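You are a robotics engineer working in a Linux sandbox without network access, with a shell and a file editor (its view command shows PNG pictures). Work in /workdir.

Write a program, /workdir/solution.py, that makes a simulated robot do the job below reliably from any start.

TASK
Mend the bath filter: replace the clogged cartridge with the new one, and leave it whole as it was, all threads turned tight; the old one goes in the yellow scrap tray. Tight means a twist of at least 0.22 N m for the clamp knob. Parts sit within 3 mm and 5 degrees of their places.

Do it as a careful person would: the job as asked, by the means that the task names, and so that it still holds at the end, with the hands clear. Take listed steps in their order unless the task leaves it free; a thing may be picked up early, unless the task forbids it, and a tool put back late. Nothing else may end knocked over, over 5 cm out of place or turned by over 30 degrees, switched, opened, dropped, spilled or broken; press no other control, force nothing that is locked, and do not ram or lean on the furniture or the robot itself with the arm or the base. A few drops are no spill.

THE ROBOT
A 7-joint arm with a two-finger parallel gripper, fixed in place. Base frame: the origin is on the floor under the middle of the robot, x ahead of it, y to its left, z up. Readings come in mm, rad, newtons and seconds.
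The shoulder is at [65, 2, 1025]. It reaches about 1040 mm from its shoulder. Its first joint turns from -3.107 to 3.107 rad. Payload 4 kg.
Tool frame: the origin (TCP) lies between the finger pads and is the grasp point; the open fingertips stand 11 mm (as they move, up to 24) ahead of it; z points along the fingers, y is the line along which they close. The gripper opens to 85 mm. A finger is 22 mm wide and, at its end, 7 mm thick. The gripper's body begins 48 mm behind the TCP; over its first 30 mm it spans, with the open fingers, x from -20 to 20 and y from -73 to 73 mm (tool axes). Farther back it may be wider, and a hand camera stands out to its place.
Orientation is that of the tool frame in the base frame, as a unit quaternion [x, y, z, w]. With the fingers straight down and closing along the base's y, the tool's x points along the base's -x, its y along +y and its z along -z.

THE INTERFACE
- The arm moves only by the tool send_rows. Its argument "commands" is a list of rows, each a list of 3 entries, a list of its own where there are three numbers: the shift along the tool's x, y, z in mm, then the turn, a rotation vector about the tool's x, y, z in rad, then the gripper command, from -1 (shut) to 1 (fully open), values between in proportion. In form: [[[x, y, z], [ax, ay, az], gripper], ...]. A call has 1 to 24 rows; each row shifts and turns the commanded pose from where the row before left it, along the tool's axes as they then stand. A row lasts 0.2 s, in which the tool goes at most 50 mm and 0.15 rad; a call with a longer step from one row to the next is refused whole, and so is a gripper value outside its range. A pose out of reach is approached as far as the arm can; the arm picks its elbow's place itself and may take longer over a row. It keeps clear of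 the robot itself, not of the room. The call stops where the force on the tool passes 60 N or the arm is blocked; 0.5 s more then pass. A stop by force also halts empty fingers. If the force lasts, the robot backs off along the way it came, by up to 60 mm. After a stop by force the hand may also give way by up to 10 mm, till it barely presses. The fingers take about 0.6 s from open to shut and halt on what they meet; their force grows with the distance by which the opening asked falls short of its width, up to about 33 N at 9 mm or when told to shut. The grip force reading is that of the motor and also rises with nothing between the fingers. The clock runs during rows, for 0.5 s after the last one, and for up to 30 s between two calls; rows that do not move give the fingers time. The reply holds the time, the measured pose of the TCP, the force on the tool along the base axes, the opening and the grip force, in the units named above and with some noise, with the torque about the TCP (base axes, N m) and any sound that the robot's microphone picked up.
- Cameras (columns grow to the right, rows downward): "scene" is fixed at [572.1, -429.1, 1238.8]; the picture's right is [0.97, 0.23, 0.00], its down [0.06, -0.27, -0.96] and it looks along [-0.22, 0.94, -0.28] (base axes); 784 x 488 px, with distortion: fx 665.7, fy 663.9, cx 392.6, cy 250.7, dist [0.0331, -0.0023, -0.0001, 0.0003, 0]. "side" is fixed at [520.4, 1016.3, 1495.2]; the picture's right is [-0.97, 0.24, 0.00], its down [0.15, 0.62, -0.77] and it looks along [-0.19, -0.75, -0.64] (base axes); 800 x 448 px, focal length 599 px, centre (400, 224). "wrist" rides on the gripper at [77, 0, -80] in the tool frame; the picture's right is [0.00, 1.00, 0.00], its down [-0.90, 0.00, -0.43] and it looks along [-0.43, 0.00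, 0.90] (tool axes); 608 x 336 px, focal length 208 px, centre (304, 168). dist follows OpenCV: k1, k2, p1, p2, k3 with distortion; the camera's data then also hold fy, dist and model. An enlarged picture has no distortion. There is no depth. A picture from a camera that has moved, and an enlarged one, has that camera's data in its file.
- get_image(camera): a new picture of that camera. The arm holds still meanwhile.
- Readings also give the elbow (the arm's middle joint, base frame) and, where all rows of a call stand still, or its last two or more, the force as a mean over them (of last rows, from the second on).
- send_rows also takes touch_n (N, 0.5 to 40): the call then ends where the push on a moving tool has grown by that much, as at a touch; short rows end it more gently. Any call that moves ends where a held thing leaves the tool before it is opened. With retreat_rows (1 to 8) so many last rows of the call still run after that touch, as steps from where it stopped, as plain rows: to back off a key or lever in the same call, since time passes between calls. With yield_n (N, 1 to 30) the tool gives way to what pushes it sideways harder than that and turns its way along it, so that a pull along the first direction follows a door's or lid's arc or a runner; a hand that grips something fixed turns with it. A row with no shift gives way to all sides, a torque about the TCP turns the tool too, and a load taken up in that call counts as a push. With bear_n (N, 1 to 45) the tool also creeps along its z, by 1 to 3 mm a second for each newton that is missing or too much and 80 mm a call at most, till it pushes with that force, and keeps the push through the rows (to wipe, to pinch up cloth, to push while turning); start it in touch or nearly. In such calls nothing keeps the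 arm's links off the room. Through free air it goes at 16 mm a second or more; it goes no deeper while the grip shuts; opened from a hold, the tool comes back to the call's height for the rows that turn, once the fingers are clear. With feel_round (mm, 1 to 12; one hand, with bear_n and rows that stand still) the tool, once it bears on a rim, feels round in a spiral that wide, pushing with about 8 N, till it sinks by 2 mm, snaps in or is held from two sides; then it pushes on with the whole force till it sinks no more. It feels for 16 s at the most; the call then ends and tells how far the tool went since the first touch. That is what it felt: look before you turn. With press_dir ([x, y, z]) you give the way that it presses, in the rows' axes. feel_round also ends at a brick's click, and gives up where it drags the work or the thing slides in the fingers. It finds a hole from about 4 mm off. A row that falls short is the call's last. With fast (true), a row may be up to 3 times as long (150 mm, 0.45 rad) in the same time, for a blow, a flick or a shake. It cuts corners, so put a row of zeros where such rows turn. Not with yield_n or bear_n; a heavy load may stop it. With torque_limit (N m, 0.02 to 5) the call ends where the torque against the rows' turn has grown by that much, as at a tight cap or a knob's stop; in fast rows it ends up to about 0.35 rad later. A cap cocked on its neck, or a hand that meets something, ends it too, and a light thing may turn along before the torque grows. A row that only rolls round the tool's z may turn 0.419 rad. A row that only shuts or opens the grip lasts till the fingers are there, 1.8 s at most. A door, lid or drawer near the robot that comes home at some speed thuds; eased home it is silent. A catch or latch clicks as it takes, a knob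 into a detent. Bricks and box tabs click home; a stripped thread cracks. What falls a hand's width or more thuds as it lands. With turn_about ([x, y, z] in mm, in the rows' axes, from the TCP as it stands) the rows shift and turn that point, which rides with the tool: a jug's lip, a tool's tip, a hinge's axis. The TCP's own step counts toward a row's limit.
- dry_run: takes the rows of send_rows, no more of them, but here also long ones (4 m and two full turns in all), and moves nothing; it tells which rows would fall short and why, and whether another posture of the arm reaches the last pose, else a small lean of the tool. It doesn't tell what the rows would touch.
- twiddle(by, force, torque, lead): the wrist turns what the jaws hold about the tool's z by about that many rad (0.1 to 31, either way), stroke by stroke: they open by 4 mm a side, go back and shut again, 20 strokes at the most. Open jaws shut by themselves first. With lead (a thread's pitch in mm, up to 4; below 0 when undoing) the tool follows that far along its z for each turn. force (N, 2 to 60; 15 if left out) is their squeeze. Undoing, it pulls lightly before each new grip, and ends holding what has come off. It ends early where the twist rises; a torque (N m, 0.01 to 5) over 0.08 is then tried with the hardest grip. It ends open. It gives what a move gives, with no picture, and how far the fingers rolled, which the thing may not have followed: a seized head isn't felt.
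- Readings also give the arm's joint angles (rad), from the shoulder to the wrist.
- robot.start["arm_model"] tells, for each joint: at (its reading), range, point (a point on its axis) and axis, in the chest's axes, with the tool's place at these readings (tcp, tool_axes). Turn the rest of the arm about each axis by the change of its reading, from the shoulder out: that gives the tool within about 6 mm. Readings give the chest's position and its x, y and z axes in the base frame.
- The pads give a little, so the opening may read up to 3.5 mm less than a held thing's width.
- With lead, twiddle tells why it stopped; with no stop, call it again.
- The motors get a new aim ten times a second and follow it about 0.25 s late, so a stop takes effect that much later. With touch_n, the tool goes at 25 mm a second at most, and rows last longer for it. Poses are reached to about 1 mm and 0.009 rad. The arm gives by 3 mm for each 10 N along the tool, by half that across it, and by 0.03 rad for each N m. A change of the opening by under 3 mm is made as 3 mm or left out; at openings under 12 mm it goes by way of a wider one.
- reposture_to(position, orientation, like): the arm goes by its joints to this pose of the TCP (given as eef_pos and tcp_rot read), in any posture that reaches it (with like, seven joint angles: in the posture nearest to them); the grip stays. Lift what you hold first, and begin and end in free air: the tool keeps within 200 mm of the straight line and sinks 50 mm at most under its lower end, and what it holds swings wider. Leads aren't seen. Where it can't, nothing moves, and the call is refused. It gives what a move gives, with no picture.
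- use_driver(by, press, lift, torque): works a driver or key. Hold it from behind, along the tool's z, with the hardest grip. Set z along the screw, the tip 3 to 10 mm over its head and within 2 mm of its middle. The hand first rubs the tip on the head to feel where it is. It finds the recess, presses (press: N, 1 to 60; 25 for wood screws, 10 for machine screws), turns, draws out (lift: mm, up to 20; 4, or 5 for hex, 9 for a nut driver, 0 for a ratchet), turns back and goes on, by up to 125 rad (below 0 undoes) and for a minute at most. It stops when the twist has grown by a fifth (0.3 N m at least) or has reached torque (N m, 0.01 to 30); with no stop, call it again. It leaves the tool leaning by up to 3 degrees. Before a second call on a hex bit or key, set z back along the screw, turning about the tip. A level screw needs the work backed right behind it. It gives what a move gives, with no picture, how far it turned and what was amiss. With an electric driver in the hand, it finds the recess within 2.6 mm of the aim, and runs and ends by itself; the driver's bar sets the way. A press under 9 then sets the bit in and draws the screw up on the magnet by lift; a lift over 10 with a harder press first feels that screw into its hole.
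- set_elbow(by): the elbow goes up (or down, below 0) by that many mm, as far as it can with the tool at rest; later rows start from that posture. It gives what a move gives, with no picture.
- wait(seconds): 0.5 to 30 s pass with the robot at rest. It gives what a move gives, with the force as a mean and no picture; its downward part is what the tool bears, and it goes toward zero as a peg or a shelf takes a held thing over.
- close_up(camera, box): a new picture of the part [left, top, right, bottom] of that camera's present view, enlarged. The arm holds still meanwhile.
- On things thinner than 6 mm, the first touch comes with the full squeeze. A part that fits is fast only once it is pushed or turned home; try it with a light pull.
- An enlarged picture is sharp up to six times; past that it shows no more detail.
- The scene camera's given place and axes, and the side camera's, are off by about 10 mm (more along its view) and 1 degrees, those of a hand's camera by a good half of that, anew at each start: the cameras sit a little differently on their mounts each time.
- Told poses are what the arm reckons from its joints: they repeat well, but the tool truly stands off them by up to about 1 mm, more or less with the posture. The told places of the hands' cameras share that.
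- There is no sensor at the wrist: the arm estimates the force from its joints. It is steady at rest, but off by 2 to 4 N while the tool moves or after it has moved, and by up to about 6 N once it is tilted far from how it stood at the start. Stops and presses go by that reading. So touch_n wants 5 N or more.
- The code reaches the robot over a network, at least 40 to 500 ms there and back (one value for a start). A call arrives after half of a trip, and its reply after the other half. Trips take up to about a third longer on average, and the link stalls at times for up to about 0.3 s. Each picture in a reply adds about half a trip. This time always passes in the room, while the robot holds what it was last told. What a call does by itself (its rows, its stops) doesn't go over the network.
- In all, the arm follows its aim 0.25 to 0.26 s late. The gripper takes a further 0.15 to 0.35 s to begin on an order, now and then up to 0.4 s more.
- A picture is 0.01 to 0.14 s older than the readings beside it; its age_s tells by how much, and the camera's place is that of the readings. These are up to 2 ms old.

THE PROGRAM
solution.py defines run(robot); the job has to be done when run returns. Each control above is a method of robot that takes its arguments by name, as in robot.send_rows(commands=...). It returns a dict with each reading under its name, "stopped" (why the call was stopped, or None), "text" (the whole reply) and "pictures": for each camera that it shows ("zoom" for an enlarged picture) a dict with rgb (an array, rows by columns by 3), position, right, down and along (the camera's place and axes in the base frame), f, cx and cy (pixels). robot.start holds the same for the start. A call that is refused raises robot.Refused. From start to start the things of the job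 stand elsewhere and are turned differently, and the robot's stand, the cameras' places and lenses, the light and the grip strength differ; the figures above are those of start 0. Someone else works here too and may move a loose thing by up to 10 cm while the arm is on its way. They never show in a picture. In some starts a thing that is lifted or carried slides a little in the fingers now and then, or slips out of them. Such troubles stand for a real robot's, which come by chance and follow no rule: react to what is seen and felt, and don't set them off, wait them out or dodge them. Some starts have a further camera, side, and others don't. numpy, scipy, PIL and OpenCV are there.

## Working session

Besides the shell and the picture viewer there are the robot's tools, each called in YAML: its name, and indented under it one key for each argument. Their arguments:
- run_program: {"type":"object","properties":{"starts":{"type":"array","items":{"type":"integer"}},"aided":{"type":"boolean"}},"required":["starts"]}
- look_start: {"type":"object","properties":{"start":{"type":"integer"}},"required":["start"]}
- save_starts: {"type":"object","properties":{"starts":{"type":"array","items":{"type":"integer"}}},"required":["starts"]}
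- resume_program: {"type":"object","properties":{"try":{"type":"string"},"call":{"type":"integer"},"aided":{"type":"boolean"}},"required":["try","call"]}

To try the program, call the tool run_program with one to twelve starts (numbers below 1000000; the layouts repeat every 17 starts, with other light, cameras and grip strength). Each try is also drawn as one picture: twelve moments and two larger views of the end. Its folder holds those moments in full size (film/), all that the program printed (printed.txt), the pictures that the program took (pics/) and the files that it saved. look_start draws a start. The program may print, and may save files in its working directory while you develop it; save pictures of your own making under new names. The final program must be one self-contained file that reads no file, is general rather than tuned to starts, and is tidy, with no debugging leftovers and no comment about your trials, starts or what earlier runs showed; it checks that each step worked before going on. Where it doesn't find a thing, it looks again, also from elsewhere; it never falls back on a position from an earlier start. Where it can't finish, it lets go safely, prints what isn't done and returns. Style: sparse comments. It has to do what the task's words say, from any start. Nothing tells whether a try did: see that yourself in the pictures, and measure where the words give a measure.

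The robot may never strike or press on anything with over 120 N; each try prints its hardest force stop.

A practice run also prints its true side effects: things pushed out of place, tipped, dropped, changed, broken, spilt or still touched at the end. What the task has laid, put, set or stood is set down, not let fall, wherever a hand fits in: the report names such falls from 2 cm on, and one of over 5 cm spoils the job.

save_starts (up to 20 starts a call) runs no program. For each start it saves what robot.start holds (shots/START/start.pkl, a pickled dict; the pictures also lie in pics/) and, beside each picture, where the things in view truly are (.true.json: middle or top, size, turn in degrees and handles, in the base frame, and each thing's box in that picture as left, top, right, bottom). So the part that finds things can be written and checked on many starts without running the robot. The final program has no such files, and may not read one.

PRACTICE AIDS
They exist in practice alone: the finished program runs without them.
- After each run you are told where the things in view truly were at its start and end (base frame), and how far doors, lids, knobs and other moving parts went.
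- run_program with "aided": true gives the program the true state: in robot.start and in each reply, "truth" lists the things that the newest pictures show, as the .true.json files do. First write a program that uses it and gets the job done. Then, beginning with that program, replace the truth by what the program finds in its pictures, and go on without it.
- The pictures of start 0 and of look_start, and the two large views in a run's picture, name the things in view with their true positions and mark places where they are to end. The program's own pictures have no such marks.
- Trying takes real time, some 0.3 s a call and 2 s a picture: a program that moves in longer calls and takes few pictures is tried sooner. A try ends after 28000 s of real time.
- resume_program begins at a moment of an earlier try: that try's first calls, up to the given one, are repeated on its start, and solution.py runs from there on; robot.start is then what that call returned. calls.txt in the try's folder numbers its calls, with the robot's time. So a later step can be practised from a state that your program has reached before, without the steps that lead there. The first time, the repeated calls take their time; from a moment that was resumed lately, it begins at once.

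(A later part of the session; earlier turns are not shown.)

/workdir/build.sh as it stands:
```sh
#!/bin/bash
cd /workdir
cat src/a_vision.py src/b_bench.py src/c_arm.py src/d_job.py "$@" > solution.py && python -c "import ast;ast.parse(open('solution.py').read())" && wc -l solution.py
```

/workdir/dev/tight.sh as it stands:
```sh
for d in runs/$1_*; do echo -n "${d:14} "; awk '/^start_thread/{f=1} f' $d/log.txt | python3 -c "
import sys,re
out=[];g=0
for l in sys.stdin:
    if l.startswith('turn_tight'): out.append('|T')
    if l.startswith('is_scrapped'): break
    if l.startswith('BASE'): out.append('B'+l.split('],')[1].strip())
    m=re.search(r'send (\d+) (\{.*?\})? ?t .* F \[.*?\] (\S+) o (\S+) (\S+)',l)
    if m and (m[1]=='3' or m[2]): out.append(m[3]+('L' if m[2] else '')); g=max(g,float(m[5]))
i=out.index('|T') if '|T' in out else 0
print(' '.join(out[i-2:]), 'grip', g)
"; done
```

View /tmp/m.png

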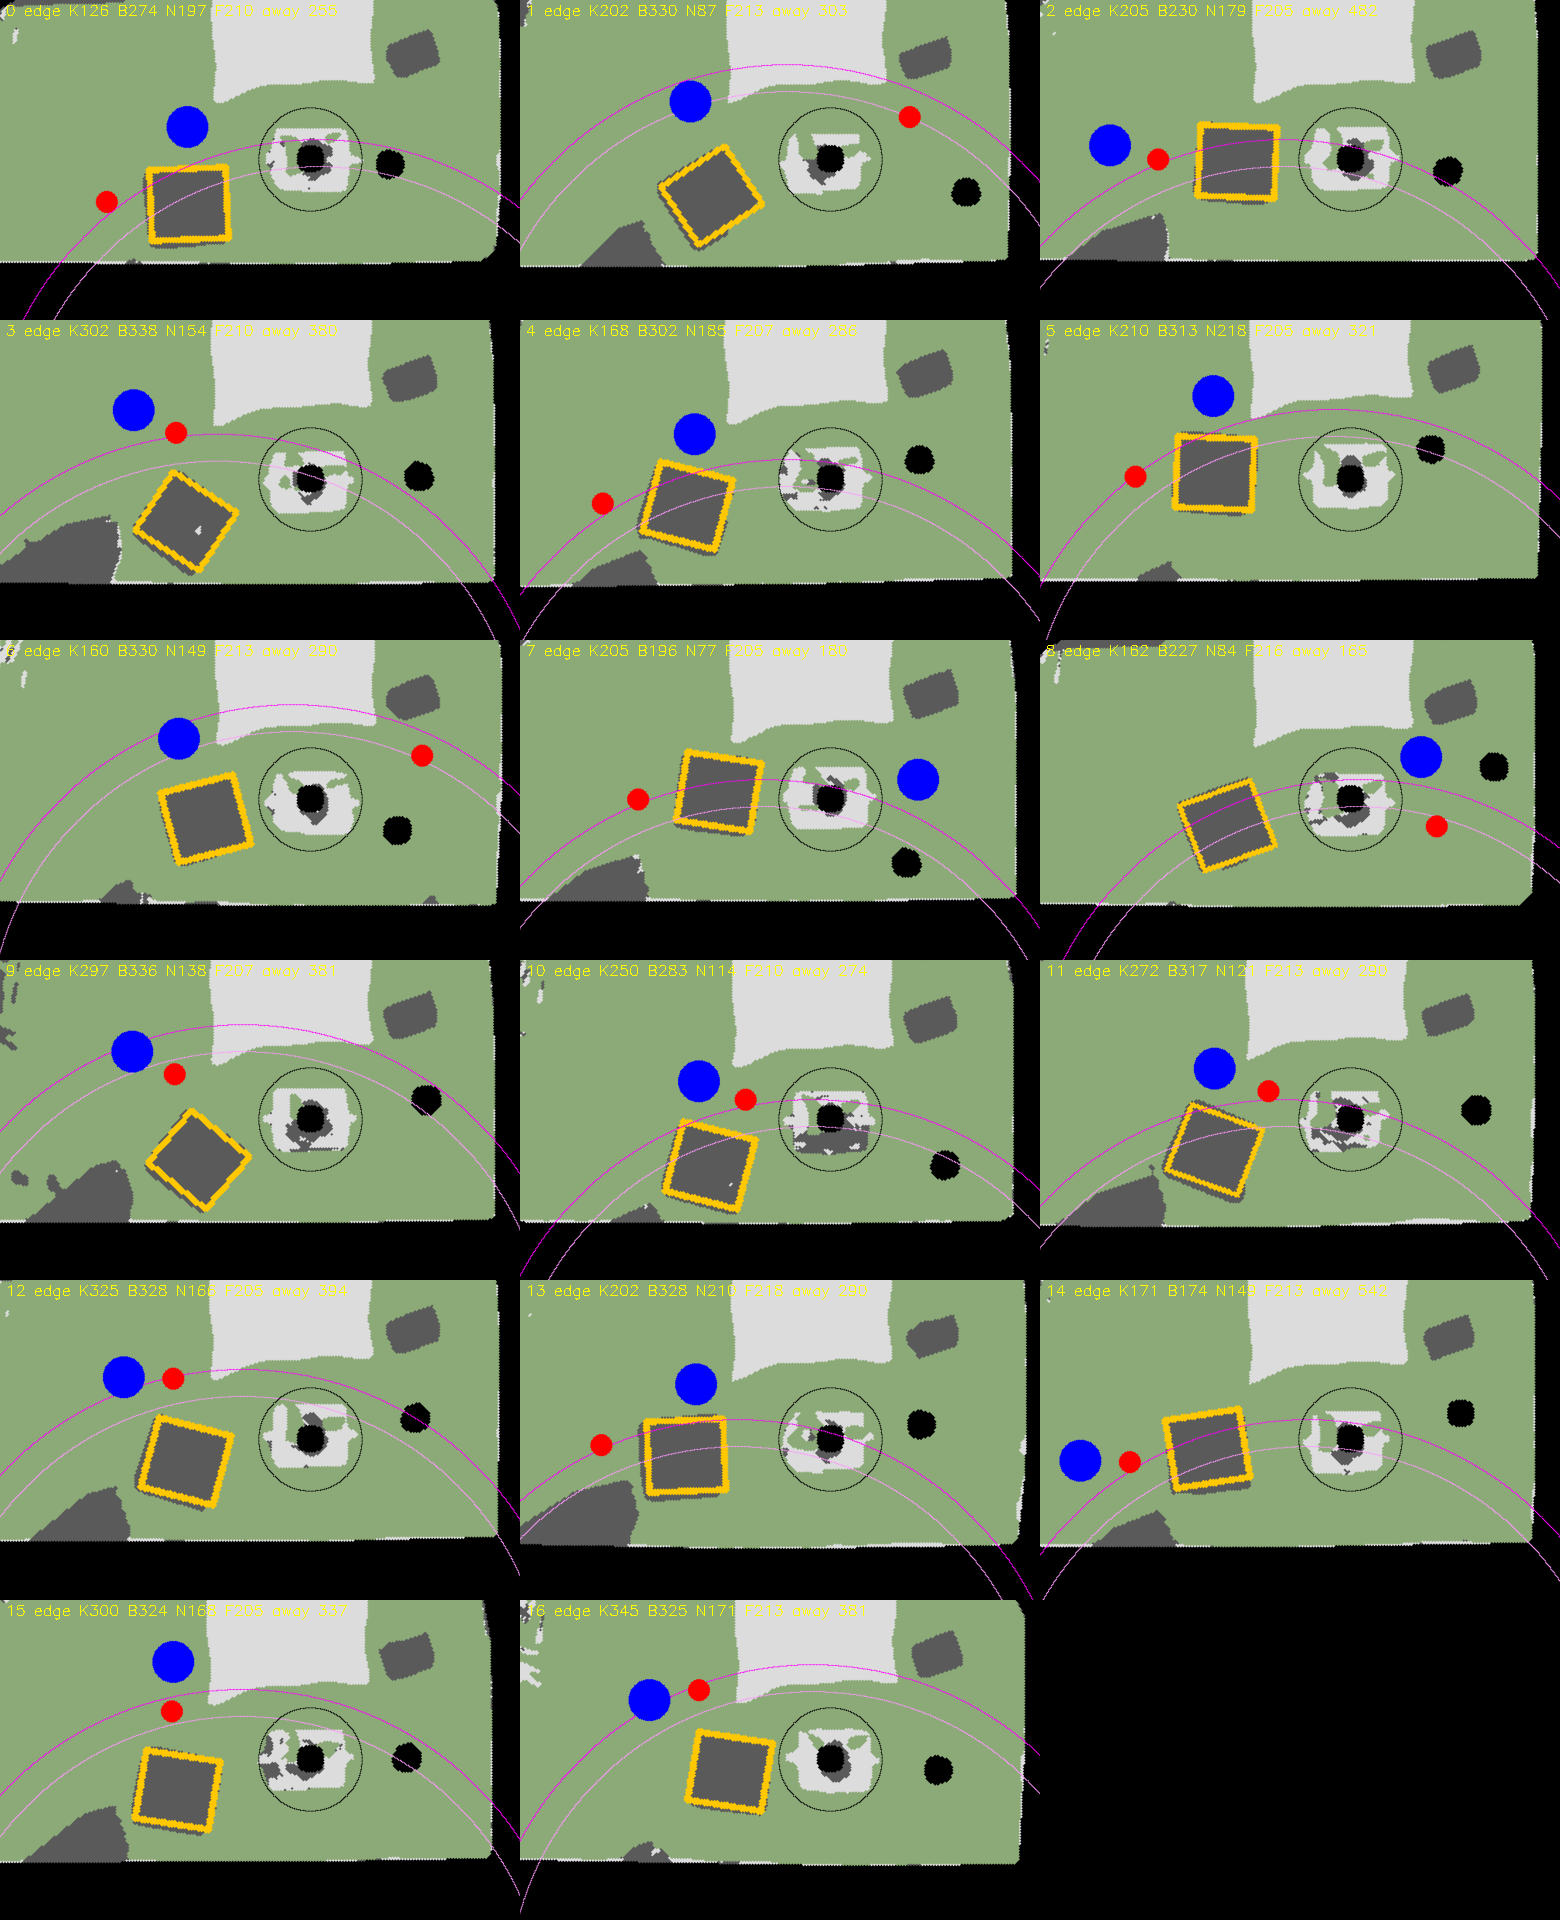

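run_program:
  starts: [1411,1413,1414,1415,1416,1418,1419,1421,1422,1424,1425,1426]
  aided: true

```text
start 1411: the program ran to its end; ended at 635 s after 495 calls; force stops 0; side effects: none; picture: runs/048_start1411/film.png
truly, at the start (base frame, mm): new cartridge middle [600.0, 332.0, 810.0], turned 74.0 degrees; filter bowl middle [495.0, 453.0, 862.0], turned -45.0 degrees; clamp knob middle [495.0, 453.0, 941.0], turned -45.0 degrees; clogged cartridge middle [495.0, 453.0, 854.0], turned -45.0 degrees; yellow scrap tray top [258.0, 563.0, 764.0], turned -41.0 degrees
truly, at the end (base frame, mm): new cartridge middle [494.0, 451.0, 854.0], turned 91.0 degrees; filter bowl middle [494.0, 453.0, 862.0], turned -50.0 degrees; clamp knob middle [494.0, 452.0, 941.0], turned -44.0 degrees; clogged cartridge middle [254.0, 564.0, 814.0], turned -24.0 degrees; yellow scrap tray top [259.0, 563.0, 764.0], turned -41.0 degrees; filter base middle [494.0, 452.0, 850.0], turned -45.0 degrees; yellow scrap tray middle [259.0, 563.0, 777.0], turned -41.0 degrees
Mishap: stopped in row 7: the held thing left the tool; the commanded pose is now the measured one.
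The filter is mended.

start 1413: the program ran to its end; ended at 690 s after 493 calls; force stops 0; side effects: none; picture: runs/048_start1413/film.png
truly, at the start (base frame, mm): new cartridge middle [720.0, 191.0, 810.0], turned 15.0 degrees; filter bowl middle [601.0, 347.0, 862.0], turned -45.0 degrees; clamp knob middle [601.0, 347.0, 941.0], turned -45.0 degrees; clogged cartridge middle [601.0, 347.0, 854.0], turned -45.0 degrees; yellow scrap tray top [434.0, 501.0, 764.0], turned -49.0 degrees
truly, at the end (base frame, mm): new cartridge middle [601.0, 347.0, 854.0], turned 32.0 degrees; filter bowl middle [601.0, 347.0, 862.0], turned -46.0 degrees; clamp knob middle [601.0, 347.0, 941.0], turned -64.0 degrees; clogged cartridge middle [433.0, 502.0, 814.0], turned -21.0 degrees; yellow scrap tray top [434.0, 501.0, 764.0], turned -49.0 degrees; filter base middle [601.0, 347.0, 850.0], turned -45.0 degrees; yellow scrap tray middle [434.0, 501.0, 777.0], turned -49.0 degrees
Mishap: the filter bowl is not where it was.
The filter is mended.

start 1414: the program ran to its end; ended at 701 s after 502 calls; force stops 0; side effects: none; picture: runs/048_start1414/film.png
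truly, at the start (base frame, mm): new cartridge middle [758.0, 126.0, 810.0], turned 17.0 degrees; filter bowl middle [601.0, 276.0, 862.0], turned -45.0 degrees; clamp knob middle [601.0, 276.0, 941.0], turned -45.0 degrees; clogged cartridge middle [601.0, 276.0, 854.0], turned -45.0 degrees; yellow scrap tray top [370.0, 396.0, 764.0], turned -81.0 degrees
truly, at the end (base frame, mm): new cartridge middle [601.0, 277.0, 854.0], turned 36.0 degrees; filter bowl middle [602.0, 277.0, 862.0], turned -45.0 degrees; clamp knob middle [601.0, 276.0, 941.0], turned -62.0 degrees; clogged cartridge middle [364.0, 395.0, 814.0], turned -22.0 degrees; yellow scrap tray top [370.0, 396.0, 764.0], turned -81.0 degrees; filter base middle [601.0, 276.0, 850.0], turned -45.0 degrees; yellow scrap tray middle [370.0, 396.0, 777.0], turned -81.0 degrees
Mishap: stopped in row 6: the held thing left the tool; the commanded pose is now the measured one.
Mishap: the new cartridge is not where it was.
The filter is mended.

start 1415: the program ran to its end; ended at 688 s after 475 calls; force stops 0; side effects: none; picture: runs/048_start1415/film.png
truly, at the start (base frame, mm): new cartridge middle [719.0, 283.0, 810.0], turned -82.0 degrees; filter bowl middle [566.0, 382.0, 862.0], turned -45.0 degrees; clamp knob middle [566.0, 382.0, 941.0], turned -45.0 degrees; clogged cartridge middle [566.0, 382.0, 854.0], turned -45.0 degrees; yellow scrap tray top [337.0, 541.0, 764.0], turned -64.0 degrees
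truly, at the end (base frame, mm): new cartridge middle [565.0, 382.0, 854.0], turned -68.0 degrees; filter bowl middle [566.0, 382.0, 862.0], turned -45.0 degrees; clamp knob middle [566.0, 382.0, 941.0], turned -61.0 degrees; clogged cartridge middle [334.0, 542.0, 814.0], turned -18.0 degrees; yellow scrap tray top [337.0, 542.0, 764.0], turned -64.0 degrees; filter base middle [566.0, 382.0, 850.0], turned -45.0 degrees
The filter is mended.

start 1416: the program ran to its end; ended at 691 s after 481 calls; force stops 0; side effects: none; picture: runs/048_start1416/film.png
truly, at the start (base frame, mm): new cartridge middle [614.0, 275.0, 810.0], turned 28.0 degrees; filter bowl middle [459.0, 347.0, 862.0], turned -45.0 degrees; clamp knob middle [459.0, 347.0, 941.0], turned -45.0 degrees; clogged cartridge middle [459.0, 347.0, 854.0], turned -45.0 degrees; yellow scrap tray top [279.0, 533.0, 764.0], turned -50.0 degrees
truly, at the end (base frame, mm): new cartridge middle [460.0, 347.0, 854.0], turned 43.0 degrees; filter bowl middle [460.0, 347.0, 862.0], turned -45.0 degrees; clamp knob middle [460.0, 347.0, 941.0], turned -53.0 degrees; clogged cartridge middle [278.0, 534.0, 814.0], turned -18.0 degrees; yellow scrap tray top [279.0, 533.0, 764.0], turned -50.0 degrees; filter base middle [460.0, 347.0, 850.0], turned -45.0 degrees; yellow scrap tray middle [279.0, 533.0, 777.0], turned -50.0 degrees
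The filter is mended.

start 1418: the program ran to its end; ended at 809 s after 481 calls; force stops 0; side effects: none; picture: runs/048_start1418/film.png
truly, at the start (base frame, mm): new cartridge middle [618.0, 149.0, 810.0], turned 115.0 degrees; filter bowl middle [601.0, 346.0, 862.0], turned -45.0 degrees; clamp knob middle [601.0, 346.0, 941.0], turned -45.0 degrees; clogged cartridge middle [601.0, 346.0, 854.0], turned -45.0 degrees; yellow scrap tray top [451.0, 509.0, 764.0], turned -53.0 degrees
truly, at the end (base frame, mm): new cartridge middle [601.0, 346.0, 854.0], turned 133.0 degrees; filter bowl middle [602.0, 346.0, 862.0], turned -45.0 degrees; clamp knob middle [602.0, 347.0, 941.0], turned -59.0 degrees; clogged cartridge middle [448.0, 510.0, 814.0], turned -24.0 degrees; yellow scrap tray top [451.0, 509.0, 764.0], turned -53.0 degrees; filter base middle [602.0, 347.0, 850.0], turned -45.0 degrees; yellow scrap tray middle [451.0, 509.0, 777.0], turned -53.0 degrees
The filter is mended.

start 1419: the program ran to its end; ended at 814 s after 482 calls; force stops 0; side effects: none; picture: runs/048_start1419/film.png
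truly, at the start (base frame, mm): new cartridge middle [743.0, 295.0, 810.0], turned 153.0 degrees; filter bowl middle [495.0, 453.0, 862.0], turned -45.0 degrees; clamp knob middle [495.0, 453.0, 941.0], turned -45.0 degrees; clogged cartridge middle [495.0, 453.0, 854.0], turned -45.0 degrees; yellow scrap tray top [292.0, 596.0, 764.0], turned -24.0 degrees
truly, at the end (base frame, mm): new cartridge middle [494.0, 452.0, 854.0], turned 147.0 degrees; filter bowl middle [494.0, 452.0, 862.0], turned -49.0 degrees; clamp knob middle [495.0, 453.0, 941.0], turned -65.0 degrees; clogged cartridge middle [291.0, 604.0, 814.0], turned -24.0 degrees; yellow scrap tray top [292.0, 597.0, 764.0], turned -24.0 degrees; filter base middle [495.0, 453.0, 850.0], turned -45.0 degrees; yellow scrap tray middle [292.0, 597.0, 777.0], turned -24.0 degrees
Mishap: the new cartridge is not where it was.
The filter is mended.

start 1421: the program ran to its end; ended at 764 s after 479 calls; force stops 0; side effects: none; picture: runs/048_start1421/film.png
truly, at the start (base frame, mm): new cartridge middle [627.0, 190.0, 810.0], turned 149.0 degrees; filter bowl middle [530.0, 417.0, 862.0], turned -45.0 degrees; clamp knob middle [530.0, 417.0, 941.0], turned -45.0 degrees; clogged cartridge middle [530.0, 417.0, 854.0], turned -45.0 degrees; yellow scrap tray top [295.0, 528.0, 764.0], turned -61.0 degrees; filter base middle [530.0, 417.0, 850.0], turned -45.0 degrees
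truly, at the end (base frame, mm): new cartridge middle [529.0, 417.0, 854.0], turned 173.0 degrees; filter bowl middle [530.0, 417.0, 862.0], turned -41.0 degrees; clamp knob middle [530.0, 417.0, 941.0], turned -50.0 degrees; clogged cartridge middle [294.0, 528.0, 814.0], turned -20.0 degrees; yellow scrap tray top [295.0, 528.0, 764.0], turned -61.0 degrees; filter base middle [530.0, 417.0, 850.0], turned -45.0 degrees; yellow scrap tray middle [295.0, 528.0, 777.0], turned -61.0 degrees
The filter is mended.

start 1422: the program ran to its end; ended at 732 s after 472 calls; force stops 0; side effects: none; picture: runs/048_start1422/film.png
truly, at the start (base frame, mm): new cartridge middle [791.0, 181.0, 810.0], turned -142.0 degrees; filter bowl middle [601.0, 346.0, 862.0], turned -45.0 degrees; clamp knob middle [601.0, 346.0, 941.0], turned -45.0 degrees; clogged cartridge middle [601.0, 346.0, 854.0], turned -45.0 degrees; yellow scrap tray top [383.0, 490.0, 764.0], turned -67.0 degrees
truly, at the end (base frame, mm): new cartridge middle [600.0, 345.0, 854.0], turned -124.0 degrees; filter bowl middle [600.0, 346.0, 862.0], turned -46.0 degrees; clamp knob middle [601.0, 346.0, 941.0], turned -57.0 degrees; clogged cartridge middle [380.0, 489.0, 814.0], turned -21.0 degrees; yellow scrap tray top [383.0, 490.0, 764.0], turned -67.0 degrees; filter base middle [601.0, 346.0, 850.0], turned -45.0 degrees; yellow scrap tray middle [383.0, 490.0, 777.0], turned -67.0 degrees
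The filter is mended.

start 1424: the program ran to its end; ended at 696 s after 474 calls; force stops 0; side effects: none; picture: runs/048_start1424/film.png
truly, at the start (base frame, mm): new cartridge middle [785.0, 202.0, 810.0], turned 177.0 degrees; filter bowl middle [636.0, 311.0, 862.0], turned -45.0 degrees; clamp knob middle [636.0, 311.0, 941.0], turned -45.0 degrees; clogged cartridge middle [636.0, 311.0, 854.0], turned -45.0 degrees; yellow scrap tray top [418.0, 492.0, 764.0], turned -40.0 degrees; yellow scrap tray middle [418.0, 492.0, 777.0], turned -40.0 degrees; filter base middle [636.0, 311.0, 850.0], turned -45.0 degrees
truly, at the end (base frame, mm): new cartridge middle [635.0, 311.0, 854.0], turned -170.0 degrees; filter bowl middle [636.0, 312.0, 862.0], turned -44.0 degrees; clamp knob middle [636.0, 311.0, 941.0], turned -62.0 degrees; clogged cartridge middle [411.0, 491.0, 814.0], turned -19.0 degrees; yellow scrap tray top [418.0, 493.0, 764.0], turned -40.0 degrees; filter base middle [636.0, 311.0, 850.0], turned -45.0 degrees
The filter is mended.

start 1425: the program ran to its end; ended at 759 s after 522 calls; force stops 0; side effects: none; picture: runs/048_start1425/film.png
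truly, at the start (base frame, mm): new cartridge middle [758.0, 262.0, 810.0], turned -86.0 degrees; filter bowl middle [566.0, 382.0, 862.0], turned -45.0 degrees; clamp knob middle [566.0, 382.0, 941.0], turned -45.0 degrees; clogged cartridge middle [566.0, 382.0, 854.0], turned -45.0 degrees; yellow scrap tray top [362.0, 562.0, 764.0], turned -39.0 degrees
truly, at the end (base frame, mm): new cartridge middle [566.0, 382.0, 854.0], turned -69.0 degrees; filter bowl middle [567.0, 383.0, 862.0], turned -45.0 degrees; clamp knob middle [566.0, 382.0, 941.0], turned -110.0 degrees; clogged cartridge middle [357.0, 562.0, 814.0], turned -20.0 degrees; yellow scrap tray top [362.0, 562.0, 764.0], turned -39.0 degrees; filter base middle [566.0, 382.0, 850.0], turned -45.0 degrees; yellow scrap tray middle [362.0, 562.0, 777.0], turned -39.0 degrees
Mishap: the clamp knob is not where it was.
The filter is mended.

start 1426: the program ran to its end; ended at 812 s after 478 calls; force stops 0; side effects: none; picture: runs/048_start1426/film.png
truly, at the start (base frame, mm): new cartridge middle [668.0, 141.0, 810.0], turned -95.0 degrees; filter bowl middle [530.0, 276.0, 862.0], turned -45.0 degrees; clamp knob middle [530.0, 276.0, 941.0], turned -45.0 degrees; clogged cartridge middle [530.0, 276.0, 854.0], turned -45.0 degrees; yellow scrap tray top [308.0, 417.0, 764.0], turned -56.0 degrees; filter base middle [530.0, 276.0, 850.0], turned -45.0 degrees
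truly, at the end (base frame, mm): new cartridge middle [531.0, 276.0, 854.0], turned -76.0 degrees; filter bowl middle [531.0, 276.0, 862.0], turned -44.0 degrees; clamp knob middle [530.0, 276.0, 941.0], turned -67.0 degrees; clogged cartridge middle [302.0, 411.0, 814.0], turned -15.0 degrees; yellow scrap tray top [308.0, 417.0, 764.0], turned -56.0 degrees; filter base middle [530.0, 276.0, 850.0], turned -45.0 degrees; yellow scrap tray middle [308.0, 417.0, 777.0], turned -56.0 degrees
The filter is mended.
```

```bash
cd /workdir; bash dev/tight.sh 048; awk '/^turn_tight/{f=1} f' runs/048_start1411/log.txt | cut -c1-170 | head -40; grep -h 'check_hold filter bowl' runs/048_*/log.txt | awk '{print $5,$6,$7, $9,$10,$11,$13}' | sed 's/.*\///' | awk '{print $1}' | sort -n | tail -5
```

```text
1411 -0.1L -0.45L |T -0.11 0.49 0.63 0.75 0.52 0.13 grip 45.1
1413 -0.08L -0.27L |T -0.31 0.6 0.4 0.66 1.21 -0.11 grip 44.0
1414 -0.03L -0.2L |T 0.31 0.39 0.63 0.86 0.88 0.03 grip 31.5
1415 0.7L 0.22L |T -0.02 0.87 1.05 0.7 0.26 grip 33.3
1416 -0.09L -0.15L |T 0.16 0.22 0.55 0.59 0.39 0.44 -0.13 grip 41.3
1418 -0.11L -0.19L |T 0.18 0.31 0.36 0.42 0.53 0.8 -0.24 grip 33.3
1419 0.08L -0.48L |T -0.2 0.38 0.43 -0.04 grip 24.4
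1421 0.21L 0.23L |T 0.07 0.56 0.69 0.71 1.1 0.03 grip 39.4
1422 -0.14L -0.15L |T 0.21 0.24 0.42 0.49 0.67 0.54 -0.26 grip 41.3
1424 -0.01L -0.27L |T 0.02 0.57 0.48 0.71 0.45 -0.06 grip 31.6
1425 -0.06L -0.26L |T 0.16 0.61 0.39 0.56 0.87 0.05 grip 35.2
1426 0.08L -0.28L |T 0.1 0.38 0.35 0.92 0.97 0.97 0.07 grip 38.6
turn_tight
seize_knob 1.00
   #468 send 1  t 607.7 [494.2, 452.5, 956.6] F [-0.8, 1.4, 0.5] -0.18 o 57.5 0.1 j [0.6, 0.9, -0.5, 0.8, 0.4, 1.5, -1.2] 
   #469 send 5  t 610.2 [494.3, 452.3, 956.1] F [-0.4, 0.5, 0.6] -0.01 o 57.5 0.1 j [0.5, 1.0, -1.0, 0.8, 0.8, 1.6, 0.7] 
   #470 pic111 {'camera': 'wrist', 'box': [217, 167, 414, 276]}
 -> inspect clamp knob P[493.3, 451.5, 955.1]/1.0 ERR [-0.6, -0.7, 1.1] tilt 0 yaw -26.0 m1.00c1.00 m1.00c1.00 m1.00c1.00
   #471 send 1  t 611.0 [493.0, 452.3, 957.3] F [-1.1, 1.8, 0.4] 0.09 o 57.5 0.1 j [0.5, 1.0, -1.0, 0.8, 0.8, 1.6, 0.7] 
   #472 send 1  t 612.0 [493.7, 450.7, 956.5] F [-0.6, 1.4, 0.1] 0.01 o 57.5 0.0 j [0.5, 1.0, -1.0, 0.8, 0.8, 1.6, 0.7] 
   #473 send 1  t 613.8 [494.4, 451.4, 957.2] F [3.7, 3.8, 0.4] -0.17 o 40.5 44.6 j [0.5, 1.0, -1.0, 0.8, 0.8, 1.6, 0.7] 
 -> seize_knob None -0.52 
   #474 send 3  t 614.9 [494.4, 451.4, 957.1] F [2.8, 1.9, 6.7] -0.11 o 40.5 44.5 j [0.5, 1.0, -1.0, 0.8, 0.8, 1.6, 0.7] 
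   #475 send 3  t 616.0 [494.3, 451.4, 957.0] F [2.2, 1.6, 6.8] 0.49 o 40.5 45.1 j [0.5, 1.0, -1.0, 0.8, 0.8, 1.6, 0.7] 
   #476 pic112 {'camera': 'wrist', 'box': [217, 165, 413, 273]}
 -> inspect clamp knob P[493.6, 451.9, 955.5]/0.9 ERR [-0.5, -0.3, 1.5] tilt 0 yaw -30.0 m1.00c1.00 m1.00c1.00 m0.90c0.99
   #477 send 3  t 617.3 [494.1, 451.3, 956.9] F [4.6, 4.1, 2.5] 0.63 o 40.8 45.0 j [0.5, 1.0, -1.0, 0.8, 0.8, 1.6, 0.6] 
   #478 pic113 {'camera': 'wrist', 'box': [217, 165, 413, 273]}
 -> inspect clamp knob P[493.5, 451.9, 955.4]/1.0 ERR [-0.6, -0.4, 1.4] tilt 0 yaw -35.0 m1.00c1.00 m0.90c0.99 m0.86c0.99
   #479 send 3  t 618.6 [494.0, 451.2, 956.7] F [1.5, 1.4, 6.1] 0.75 o 40.8 44.7 j [0.5, 1.0, -0.9, 0.8, 0.7, 1.6, 0.5] 
   #480 pic114 {'camera': 'wrist', 'box': [217, 165, 413, 273]}
 -> inspect clamp knob P[493.4, 451.8, 955.5]/0.9 ERR [-0.6, -0.4, 1.5] tilt 0 yaw -39.0 m0.90c0.99 m0.86c0.99 m0.86c1.00
   #481 send 3  t 619.9 [493.8, 451.4, 956.1] F [0.2, 0.8, 4.4] 0.52 o 40.8 45.0 j [0.5, 1.0, -0.9, 0.8, 0.7, 1.6, 0.4] 
   #482 pic115 {'camera': 'wrist', 'box': [217, 165, 413, 273]}
 -> inspect clamp knob P[493.6, 451.6, 955.3]/1.0 ERR [-0.5, -0.6, 1.3] tilt 0 yaw -43.0 m0.86c0.99 m0.86c1.00 m0.87c1.00
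 -> turn_tight None True 
   #483 send 1  t 621.5 [493.8, 451.4, 956.0] F [-0.7, 0.8, 0.9] -0.24 o 62.9 0.0 j [0.5, 1.0, -0.9, 0.8, 0.7, 1.6, 0.4] 
   #484 send 3  t 622.7 [493.7, 451.2, 993.5] F [0.4, 0.7, -0.7] 0.13 o 62.9 0.0 j [0.5, 1.0, -0.9, 0.7, 0.7, 1.7, 0.4] 
   #485 pic116 {'camera': 'wrist', 'box': [235, 146, 391, 232]}
 -> inspect clamp knob P[493.6, 451.7, 955.3]/1.0 ERR [-0.4, -0.6, 1.3] tilt 0 yaw -44.0 m0.86c1.00 m0.87c1.00 m1.00c1.00
scrap clogged cartridge
is_scrapped clogged cartridge
locate_tray [258.16, 564.35, 761.63]
   #486 send 8  t 625.0 [245.8, 526.2, 1132.9] F [-0.5, 0.8, -0.2] -0.31 o 62.9 0.1 j [0.6, 0.5, -1.0, 1.2, 0.5, 1.3, -0.4] 
   #487 send 1  t 625.7 [245.9, 526.1, 1132.2] F [0.1, 0.2, 0.9] -0.14 o 62.9 0.0 j [0.6, 0.5, -1.0, 1.2, 0.5, 1.3, -0.4] 
   #488 repo 0 {'position': [245.16333355909381, 526.5202491021689, 1131.6264320828523]} t 629.0 [245.4, 526.6, 1131.8] F [0.3, -0.3, 0.6] -0.2 o 62.9 0.0 j [1.2, 0.3, -0
   #489 send 1  t 630.1 [245.4, 526.6, 1131.7] F [0.4, -0.3, 0.6] -0.19 o 85.3 0.1 j [1.2, 0.3, -0.0, 1.2, 0.0, 1.2, 0.0] 
   #490 pic117 {'camera': 'wrist'}
   #491 pic118 {'camera': 'wrist', 'box': [242, 121, 366, 189]}
 -> inspect clogged cartridge P[253.4, 563.9, 866.7]/0.2 ERR [-0.4, 0.0, 2.7] tilt 0 yaw -24.0 m0.87c1.00 m1.00c1.00 m1.00c1.00
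 -> is_scrapped clogged cartridge True 
stand_back
0.7
0.8
0.8
1.1
1.2
```

```bash
cd /workdir; cat /tmp/seed.py; cp -r src /tmp/src_048; printf '\nSEED, DROPS, ALWAYS = 11, 0, {1, 4}\n' > /tmp/seed.py; ./build.sh dev/harness.py dev/drops.py /tmp/seed.py
```

```text
SEED, DROPS, ALWAYS = 1, 1, {0, 5}
1481 solution.py
```

run_program:
  starts: [1411,1412,1413,1415,1416,1417,1418,1419,1420,1423,1425,1427]
  aided: true

```text
start 1411: the program ran to its end; ended at 725 s after 632 calls; force stops 0; side effects: none; picture: runs/049_start1411/film.png
truly, at the start (base frame, mm): new cartridge middle [600.0, 332.0, 810.0], turned 74.0 degrees; filter bowl middle [495.0, 453.0, 862.0], turned -45.0 degrees; clamp knob middle [495.0, 453.0, 941.0], turned -45.0 degrees; clogged cartridge middle [495.0, 453.0, 854.0], turned -45.0 degrees; yellow scrap tray top [258.0, 563.0, 764.0], turned -41.0 degrees
truly, at the end (base frame, mm): new cartridge middle [600.0, 332.0, 810.0], turned 74.0 degrees; filter bowl middle [446.0, 1053.0, 800.0], turned -177.0 degrees; clamp knob middle [440.0, 608.0, 776.0], turned -106.0 degrees; clogged cartridge middle [494.0, 452.0, 854.0], turned -45.0 degrees; yellow scrap tray top [250.0, 560.0, 764.0], turned -38.0 degrees; filter base middle [495.0, 453.0, 850.0], turned -45.0 degrees; yellow scrap tray middle [250.0, 560.0, 777.0], turned -38.0 degrees
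DROP filter bowl [379.0, 581.0, 1093.0]
Mishap: test drop.
Mishap: the filter bowl is nowhere to be seen.
Mishap: the filter bowl is nowhere to be seen.
Mishap: the filter bowl is nowhere to be seen.
Mishap: the filter bowl is nowhere to be seen.
Mishap: the filter bowl is nowhere to be seen.
Mishap: the filter bowl is nowhere to be seen.
Mishap: the filter bowl is nowhere to be seen.
Mishap: the filter bowl is nowhere to be seen.
Mishap: the filter bowl is nowhere to be seen.
Not done: taking the bowl off, scrapping the clogged cartridge, fitting the new cartridge, fitting the bowl, screwing the knob on tight, checking the scrap tray

start 1412: the program ran to its end; ended at 387 s after 304 calls; force stops 0; side effects: none; picture: runs/049_start1412/film.png
truly, at the start (base frame, mm): new cartridge middle [605.0, 37.0, 810.0], turned 145.0 degrees; filter bowl middle [460.0, 276.0, 862.0], turned -45.0 degrees; clamp knob middle [460.0, 276.0, 941.0], turned -45.0 degrees; clogged cartridge middle [460.0, 276.0, 854.0], turned -45.0 degrees; yellow scrap tray top [255.0, 395.0, 764.0], turned -14.0 degrees; filter base middle [460.0, 276.0, 850.0], turned -45.0 degrees
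truly, at the end (base frame, mm): new cartridge middle [605.0, 37.0, 810.0], turned 145.0 degrees; filter bowl middle [355.0, 681.0, 800.0], turned 111.0 degrees; clamp knob middle [630.0, 229.0, 773.0], turned -144.0 degrees; clogged cartridge middle [459.0, 276.0, 854.0], turned -45.0 degrees; yellow scrap tray top [255.0, 395.0, 764.0], turned -14.0 degrees; filter base middle [460.0, 276.0, 850.0], turned -45.0 degrees; yellow scrap tray middle [255.0, 395.0, 777.0], turned -14.0 degrees
DROP filter bowl [400.0, 411.0, 1093.0]
Mishap: test drop.
Mishap: the hand has no room for the filter bowl.
Mishap: the filter bowl is not where it was.
Mishap: the hand has no room for the filter bowl.
Mishap: the filter bowl is not where it was.
Mishap: the hand has no room for the filter bowl.
Mishap: the filter bowl is not where it was.
Mishap: the filter bowl is not where it was.
Mishap: the hand has no room for the filter bowl.
Mishap: the hand has no room for the filter bowl.
Not done: taking the bowl off, scrapping the clogged cartridge, fitting the new cartridge, fitting the bowl, screwing the knob on tight, checking the scrap tray

start 1413: the program ran to its end; ended at 683 s after 563 calls; force stops 0; side effects: none; picture: runs/049_start1413/film.png
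truly, at the start (base frame, mm): new cartridge middle [720.0, 191.0, 810.0], turned 15.0 degrees; filter bowl middle [601.0, 347.0, 862.0], turned -45.0 degrees; clamp knob middle [601.0, 347.0, 941.0], turned -45.0 degrees; clogged cartridge middle [601.0, 347.0, 854.0], turned -45.0 degrees; yellow scrap tray top [434.0, 501.0, 764.0], turned -49.0 degrees
truly, at the end (base frame, mm): new cartridge middle [600.0, 347.0, 854.0], turned 32.0 degrees; filter bowl middle [261.0, 773.0, 800.0], turned -180.0 degrees; clamp knob middle [324.0, 623.0, 773.0], turned -98.0 degrees; clogged cartridge middle [456.0, 506.0, 814.0], turned -23.0 degrees; yellow scrap tray top [453.0, 507.0, 764.0], turned -53.0 degrees; filter base middle [601.0, 347.0, 850.0], turned -45.0 degrees; yellow scrap tray middle [453.0, 507.0, 777.0], turned -53.0 degrees
Mishap: stopped in row 5: the held thing left the tool; the commanded pose is now the measured one.
Mishap: the filter bowl slid in the fingers.
DROP filter bowl [376.0, 561.0, 1093.0]
Mishap: test drop.
Mishap: the hand has no room for the filter bowl.
Mishap: the hand has no room for the filter bowl.
Mishap: the hand has no room for the filter bowl.
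Mishap: the filter bowl is not where it was.
DROP filter bowl [264.0, 660.0, 1092.0]
Mishap: test drop.
Mishap: the filter bowl is not where it was.
Mishap: the filter bowl is not where it was.
Mishap: the hand has no room for the filter bowl.
Mishap: the hand has no room for the filter bowl.
Mishap: the hand has no room for the filter bowl.
Mishap: the hand has no room for the filter bowl.
Mishap: the hand has no room for the filter bowl.
Mishap: the hand has no room for the filter bowl.
Mishap: the hand has no room for the filter bowl.
Not done: fitting the bowl, screwing the knob on tight, checking the scrap tray

start 1415: the program ran to its end; ended at 360 s after 270 calls; force stops 0; side effects: none; picture: runs/049_start1415/film.png
truly, at the start (base frame, mm): new cartridge middle [719.0, 283.0, 810.0], turned -82.0 degrees; filter bowl middle [566.0, 382.0, 862.0], turned -45.0 degrees; clamp knob middle [566.0, 382.0, 941.0], turned -45.0 degrees; clogged cartridge middle [566.0, 382.0, 854.0], turned -45.0 degrees; yellow scrap tray top [337.0, 541.0, 764.0], turned -64.0 degrees
truly, at the end (base frame, mm): new cartridge middle [719.0, 283.0, 810.0], turned -82.0 degrees; filter bowl middle [535.0, 706.0, 802.0], turned -123.0 degrees; clamp knob middle [218.0, 667.0, 773.0], turned -88.0 degrees; clogged cartridge middle [565.0, 382.0, 854.0], turned -45.0 degrees; yellow scrap tray top [296.0, 542.0, 764.0], turned -67.0 degrees; filter base middle [566.0, 382.0, 850.0], turned -45.0 degrees
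DROP filter bowl [484.0, 500.0, 1092.0]
Mishap: test drop.
Mishap: the hand has no room for the filter bowl.
Mishap: the hand has no room for the filter bowl.
Mishap: the hand has no room for the filter bowl.
Mishap: the hand has no room for the filter bowl.
Mishap: the hand has no room for the filter bowl.
Mishap: the hand has no room for the filter bowl.
Mishap: the hand has no room for the filter bowl.
Mishap: the hand has no room for the filter bowl.
Mishap: the hand has no room for the filter bowl.
Not done: taking the bowl off, scrapping the clogged cartridge, fitting the new cartridge, fitting the bowl, screwing the knob on tight, checking the scrap tray

start 1416: the program ran to its end; ended at 366 s after 271 calls; force stops 0; side effects: none; picture: runs/049_start1416/film.png
truly, at the start (base frame, mm): new cartridge middle [614.0, 275.0, 810.0], turned 28.0 degrees; filter bowl middle [459.0, 347.0, 862.0], turned -45.0 degrees; clamp knob middle [459.0, 347.0, 941.0], turned -45.0 degrees; clogged cartridge middle [459.0, 347.0, 854.0], turned -45.0 degrees; yellow scrap tray top [279.0, 533.0, 764.0], turned -50.0 degrees
truly, at the end (base frame, mm): new cartridge middle [614.0, 275.0, 810.0], turned 28.0 degrees; filter bowl middle [487.0, 865.0, 800.0], turned 61.0 degrees; clamp knob middle [191.0, 671.0, 773.0], turned -85.0 degrees; clogged cartridge middle [460.0, 347.0, 854.0], turned -45.0 degrees; yellow scrap tray top [266.0, 525.0, 764.0], turned -53.0 degrees; filter base middle [460.0, 347.0, 850.0], turned -45.0 degrees; yellow scrap tray middle [266.0, 525.0, 777.0], turned -53.0 degrees
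DROP filter bowl [368.0, 618.0, 1092.0]
Mishap: test drop.
Mishap: the hand has no room for the filter bowl.
Mishap: the hand has no room for the filter bowl.
Mishap: the hand has no room for the filter bowl.
Mishap: the hand has no room for the filter bowl.
Mishap: the hand has no room for the filter bowl.
Mishap: the hand has no room for the filter bowl.
Mishap: the hand has no room for the filter bowl.
Mishap: the hand has no room for the filter bowl.
Mishap: the hand has no room for the filter bowl.
Not done: taking the bowl off, scrapping the clogged cartridge, fitting the new cartridge, fitting the bowl, screwing the knob on tight, checking the scrap tray

start 1417: the program ran to its end; ended at 353 s after 264 calls; force stops 0; side effects: none; picture: runs/049_start1417/film.png
truly, at the start (base frame, mm): new cartridge middle [502.0, 143.0, 810.0], turned -145.0 degrees; filter bowl middle [424.0, 311.0, 862.0], turned -45.0 degrees; clamp knob middle [424.0, 311.0, 941.0], turned -45.0 degrees; clogged cartridge middle [424.0, 311.0, 854.0], turned -45.0 degrees; yellow scrap tray top [246.0, 440.0, 764.0], turned -30.0 degrees; filter base middle [424.0, 311.0, 850.0], turned -45.0 degrees; sponge middle [707.0, 311.0, 776.0]
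truly, at the end (base frame, mm): new cartridge middle [502.0, 143.0, 810.0], turned -145.0 degrees; filter bowl middle [309.0, 737.0, 800.0], turned 0.0 degrees; clamp knob middle [640.0, 224.0, 773.0], turned -144.0 degrees; clogged cartridge middle [424.0, 311.0, 854.0], turned -45.0 degrees; yellow scrap tray top [246.0, 440.0, 764.0], turned -30.0 degrees; filter base middle [424.0, 311.0, 850.0], turned -45.0 degrees; yellow scrap tray middle [246.0, 440.0, 777.0], turned -30.0 degrees
DROP filter bowl [318.0, 588.0, 1091.0]
Mishap: test drop.
Mishap: the filter bowl is not where it was.
Mishap: the filter bowl is not where it was.
Mishap: the hand has no room for the filter bowl.
Mishap: the hand has no room for the filter bowl.
Mishap: the hand has no room for the filter bowl.
Mishap: the hand has no room for the filter bowl.
Mishap: the hand has no room for the filter bowl.
Mishap: the hand has no room for the filter bowl.
Mishap: the hand has no room for the filter bowl.
Not done: taking the bowl off, scrapping the clogged cartridge, fitting the new cartridge, fitting the bowl, screwing the knob on tight, checking the scrap tray

start 1418: the program ran to its end; ended at 425 s after 276 calls; force stops 0; side effects: none; picture: runs/049_start1418/film.png
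truly, at the start (base frame, mm): new cartridge middle [618.0, 149.0, 810.0], turned 115.0 degrees; filter bowl middle [601.0, 346.0, 862.0], turned -45.0 degrees; clamp knob middle [601.0, 346.0, 941.0], turned -45.0 degrees; clogged cartridge middle [601.0, 346.0, 854.0], turned -45.0 degrees; yellow scrap tray top [451.0, 509.0, 764.0], turned -53.0 degrees
truly, at the end (base frame, mm): new cartridge middle [618.0, 149.0, 810.0], turned 115.0 degrees; filter bowl middle [169.0, 737.0, 800.0], turned -112.0 degrees; clamp knob middle [339.0, 651.0, 773.0], turned -42.0 degrees; clogged cartridge middle [601.0, 346.0, 854.0], turned -45.0 degrees; yellow scrap tray top [457.0, 501.0, 764.0], turned -52.0 degrees; filter base middle [601.0, 346.0, 850.0], turned -45.0 degrees; yellow scrap tray middle [457.0, 501.0, 777.0], turned -52.0 degrees
DROP filter bowl [409.0, 530.0, 1092.0]
Mishap: test drop.
Mishap: the hand has no room for the filter bowl.
Mishap: the hand has no room for the filter bowl.
Mishap: the hand has no room for the filter bowl.
Mishap: the hand has no room for the filter bowl.
Mishap: the hand has no room for the filter bowl.
Mishap: the hand has no room for the filter bowl.
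Mishap: the hand has no room for the filter bowl.
Mishap: the hand has no room for the filter bowl.
Mishap: the hand has no room for the filter bowl.
Not done: taking the bowl off, scrapping the clogged cartridge, fitting the new cartridge, fitting the bowl, screwing the knob on tight, checking the scrap tray

start 1419: the program ran to its end; ended at 815 s after 480 calls; force stops 0; side effects: none; picture: runs/049_start1419/film.png
truly, at the start (base frame, mm): new cartridge middle [743.0, 295.0, 810.0], turned 153.0 degrees; filter bowl middle [495.0, 453.0, 862.0], turned -45.0 degrees; clamp knob middle [495.0, 453.0, 941.0], turned -45.0 degrees; clogged cartridge middle [495.0, 453.0, 854.0], turned -45.0 degrees; yellow scrap tray top [292.0, 596.0, 764.0], turned -24.0 degrees
truly, at the end (base frame, mm): new cartridge middle [494.0, 452.0, 854.0], turned 176.0 degrees; filter bowl middle [494.0, 452.0, 862.0], turned -45.0 degrees; clamp knob middle [495.0, 453.0, 941.0], turned -71.0 degrees; clogged cartridge middle [292.0, 600.0, 814.0], turned -22.0 degrees; yellow scrap tray top [292.0, 597.0, 764.0], turned -24.0 degrees; filter base middle [495.0, 453.0, 850.0], turned -45.0 degrees; yellow scrap tray middle [292.0, 597.0, 777.0], turned -24.0 degrees
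The filter is mended.

start 1420: the program ran to its end; ended at 762 s after 569 calls; force stops 0; side effects: none; picture: runs/049_start1420/film.png
truly, at the start (base frame, mm): new cartridge middle [685.0, 103.0, 810.0], turned -43.0 degrees; filter bowl middle [495.0, 241.0, 862.0], turned -45.0 degrees; clamp knob middle [495.0, 241.0, 941.0], turned -45.0 degrees; clogged cartridge middle [495.0, 241.0, 854.0], turned -45.0 degrees; yellow scrap tray top [282.0, 344.0, 764.0], turned -83.0 degrees; yellow scrap tray middle [282.0, 344.0, 777.0], turned -83.0 degrees; filter base middle [495.0, 241.0, 850.0], turned -45.0 degrees
truly, at the end (base frame, mm): new cartridge middle [495.0, 240.0, 854.0], turned -23.0 degrees; filter bowl middle [494.0, 241.0, 862.0], turned -86.0 degrees; clamp knob middle [495.0, 241.0, 941.0], turned -60.0 degrees; clogged cartridge middle [279.0, 341.0, 814.0], turned -17.0 degrees; yellow scrap tray top [282.0, 345.0, 764.0], turned -83.0 degrees; filter base middle [495.0, 241.0, 850.0], turned -45.0 degrees; yellow scrap tray middle [282.0, 345.0, 777.0], turned -83.0 degrees
DROP filter bowl [325.0, 582.0, 1092.0]
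Mishap: test drop.
Mishap: the filter bowl is not where it was.
DROP filter bowl [328.0, 583.0, 1057.0]
Mishap: test drop.
The filter is mended.

start 1423: the program ran to its end; ended at 377 s after 278 calls; force stops 0; side effects: none; picture: runs/049_start1423/film.png
truly, at the start (base frame, mm): new cartridge middle [708.0, 157.0, 810.0], turned 102.0 degrees; filter bowl middle [530.0, 276.0, 862.0], turned -45.0 degrees; clamp knob middle [530.0, 276.0, 941.0], turned -45.0 degrees; clogged cartridge middle [530.0, 276.0, 854.0], turned -45.0 degrees; yellow scrap tray top [321.0, 417.0, 764.0], turned -63.0 degrees; yellow scrap tray middle [321.0, 417.0, 777.0], turned -63.0 degrees; filter base middle [530.0, 276.0, 850.0], turned -45.0 degrees
truly, at the end (base frame, mm): new cartridge middle [708.0, 157.0, 810.0], turned 102.0 degrees; filter bowl middle [694.0, 487.0, 804.0], turned 29.0 degrees; clamp knob middle [423.0, 547.0, 773.0], turned -108.0 degrees; clogged cartridge middle [531.0, 276.0, 854.0], turned -46.0 degrees; yellow scrap tray top [321.0, 417.0, 764.0], turned -63.0 degrees; filter base middle [531.0, 276.0, 850.0], turned -45.0 degrees; yellow scrap tray middle [321.0, 417.0, 777.0], turned -63.0 degrees
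DROP filter bowl [442.0, 474.0, 1093.0]
Mishap: test drop.
Mishap: the hand has no room for the filter bowl.
Mishap: the hand has no room for the filter bowl.
Mishap: the hand has no room for the filter bowl.
Mishap: the hand has no room for the filter bowl.
Mishap: the hand has no room for the filter bowl.
Mishap: the hand has no room for the filter bowl.
Mishap: the hand has no room for the filter bowl.
Mishap: the hand has no room for the filter bowl.
Mishap: the hand has no room for the filter bowl.
Not done: taking the bowl off, scrapping the clogged cartridge, fitting the new cartridge, fitting the bowl, screwing the knob on tight, checking the scrap tray

start 1425: the program ran to its end; ended at 832 s after 580 calls; force stops 0; side effects: none; picture: runs/049_start1425/film.png
truly, at the start (base frame, mm): new cartridge middle [758.0, 262.0, 810.0], turned -86.0 degrees; filter bowl middle [566.0, 382.0, 862.0], turned -45.0 degrees; clamp knob middle [566.0, 382.0, 941.0], turned -45.0 degrees; clogged cartridge middle [566.0, 382.0, 854.0], turned -45.0 degrees; yellow scrap tray top [362.0, 562.0, 764.0], turned -39.0 degrees
truly, at the end (base frame, mm): new cartridge middle [566.0, 382.0, 854.0], turned -68.0 degrees; filter bowl middle [567.0, 382.0, 862.0], turned 69.0 degrees; clamp knob middle [566.0, 382.0, 941.0], turned -58.0 degrees; clogged cartridge middle [369.0, 590.0, 814.0], turned -19.0 degrees; yellow scrap tray top [372.0, 585.0, 764.0], turned -35.0 degrees; filter base middle [566.0, 382.0, 850.0], turned -45.0 degrees
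DROP filter bowl [296.0, 633.0, 1091.0]
Mishap: test drop.
Mishap: the hand has no room for the filter bowl.
DROP filter bowl [284.0, 708.0, 986.0]
Mishap: test drop.
The filter is mended.

start 1427: the program ran to its end; ended at 816 s after 577 calls; force stops 0; side effects: none; picture: runs/049_start1427/film.png
truly, at the start (base frame, mm): new cartridge middle [561.0, 142.0, 810.0], turned -37.0 degrees; filter bowl middle [424.0, 311.0, 862.0], turned -45.0 degrees; clamp knob middle [424.0, 311.0, 941.0], turned -45.0 degrees; clogged cartridge middle [424.0, 311.0, 854.0], turned -45.0 degrees; yellow scrap tray top [261.0, 437.0, 764.0], turned -52.0 degrees; yellow scrap tray middle [261.0, 437.0, 777.0], turned -52.0 degrees
truly, at the end (base frame, mm): new cartridge middle [425.0, 312.0, 854.0], turned -12.0 degrees; filter bowl middle [425.0, 312.0, 862.0], turned -135.0 degrees; clamp knob middle [425.0, 312.0, 941.0], turned -46.0 degrees; clogged cartridge middle [254.0, 440.0, 814.0], turned -19.0 degrees; yellow scrap tray top [259.0, 439.0, 764.0], turned -52.0 degrees; filter base middle [425.0, 312.0, 850.0], turned -45.0 degrees; yellow scrap tray middle [259.0, 439.0, 777.0], turned -52.0 degrees
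DROP filter bowl [387.0, 378.0, 1094.0]
Mishap: test drop.
Mishap: the fingers met something by the filter bowl.
Mishap: the fingers met something by the filter bowl.
The filter is mended.
```

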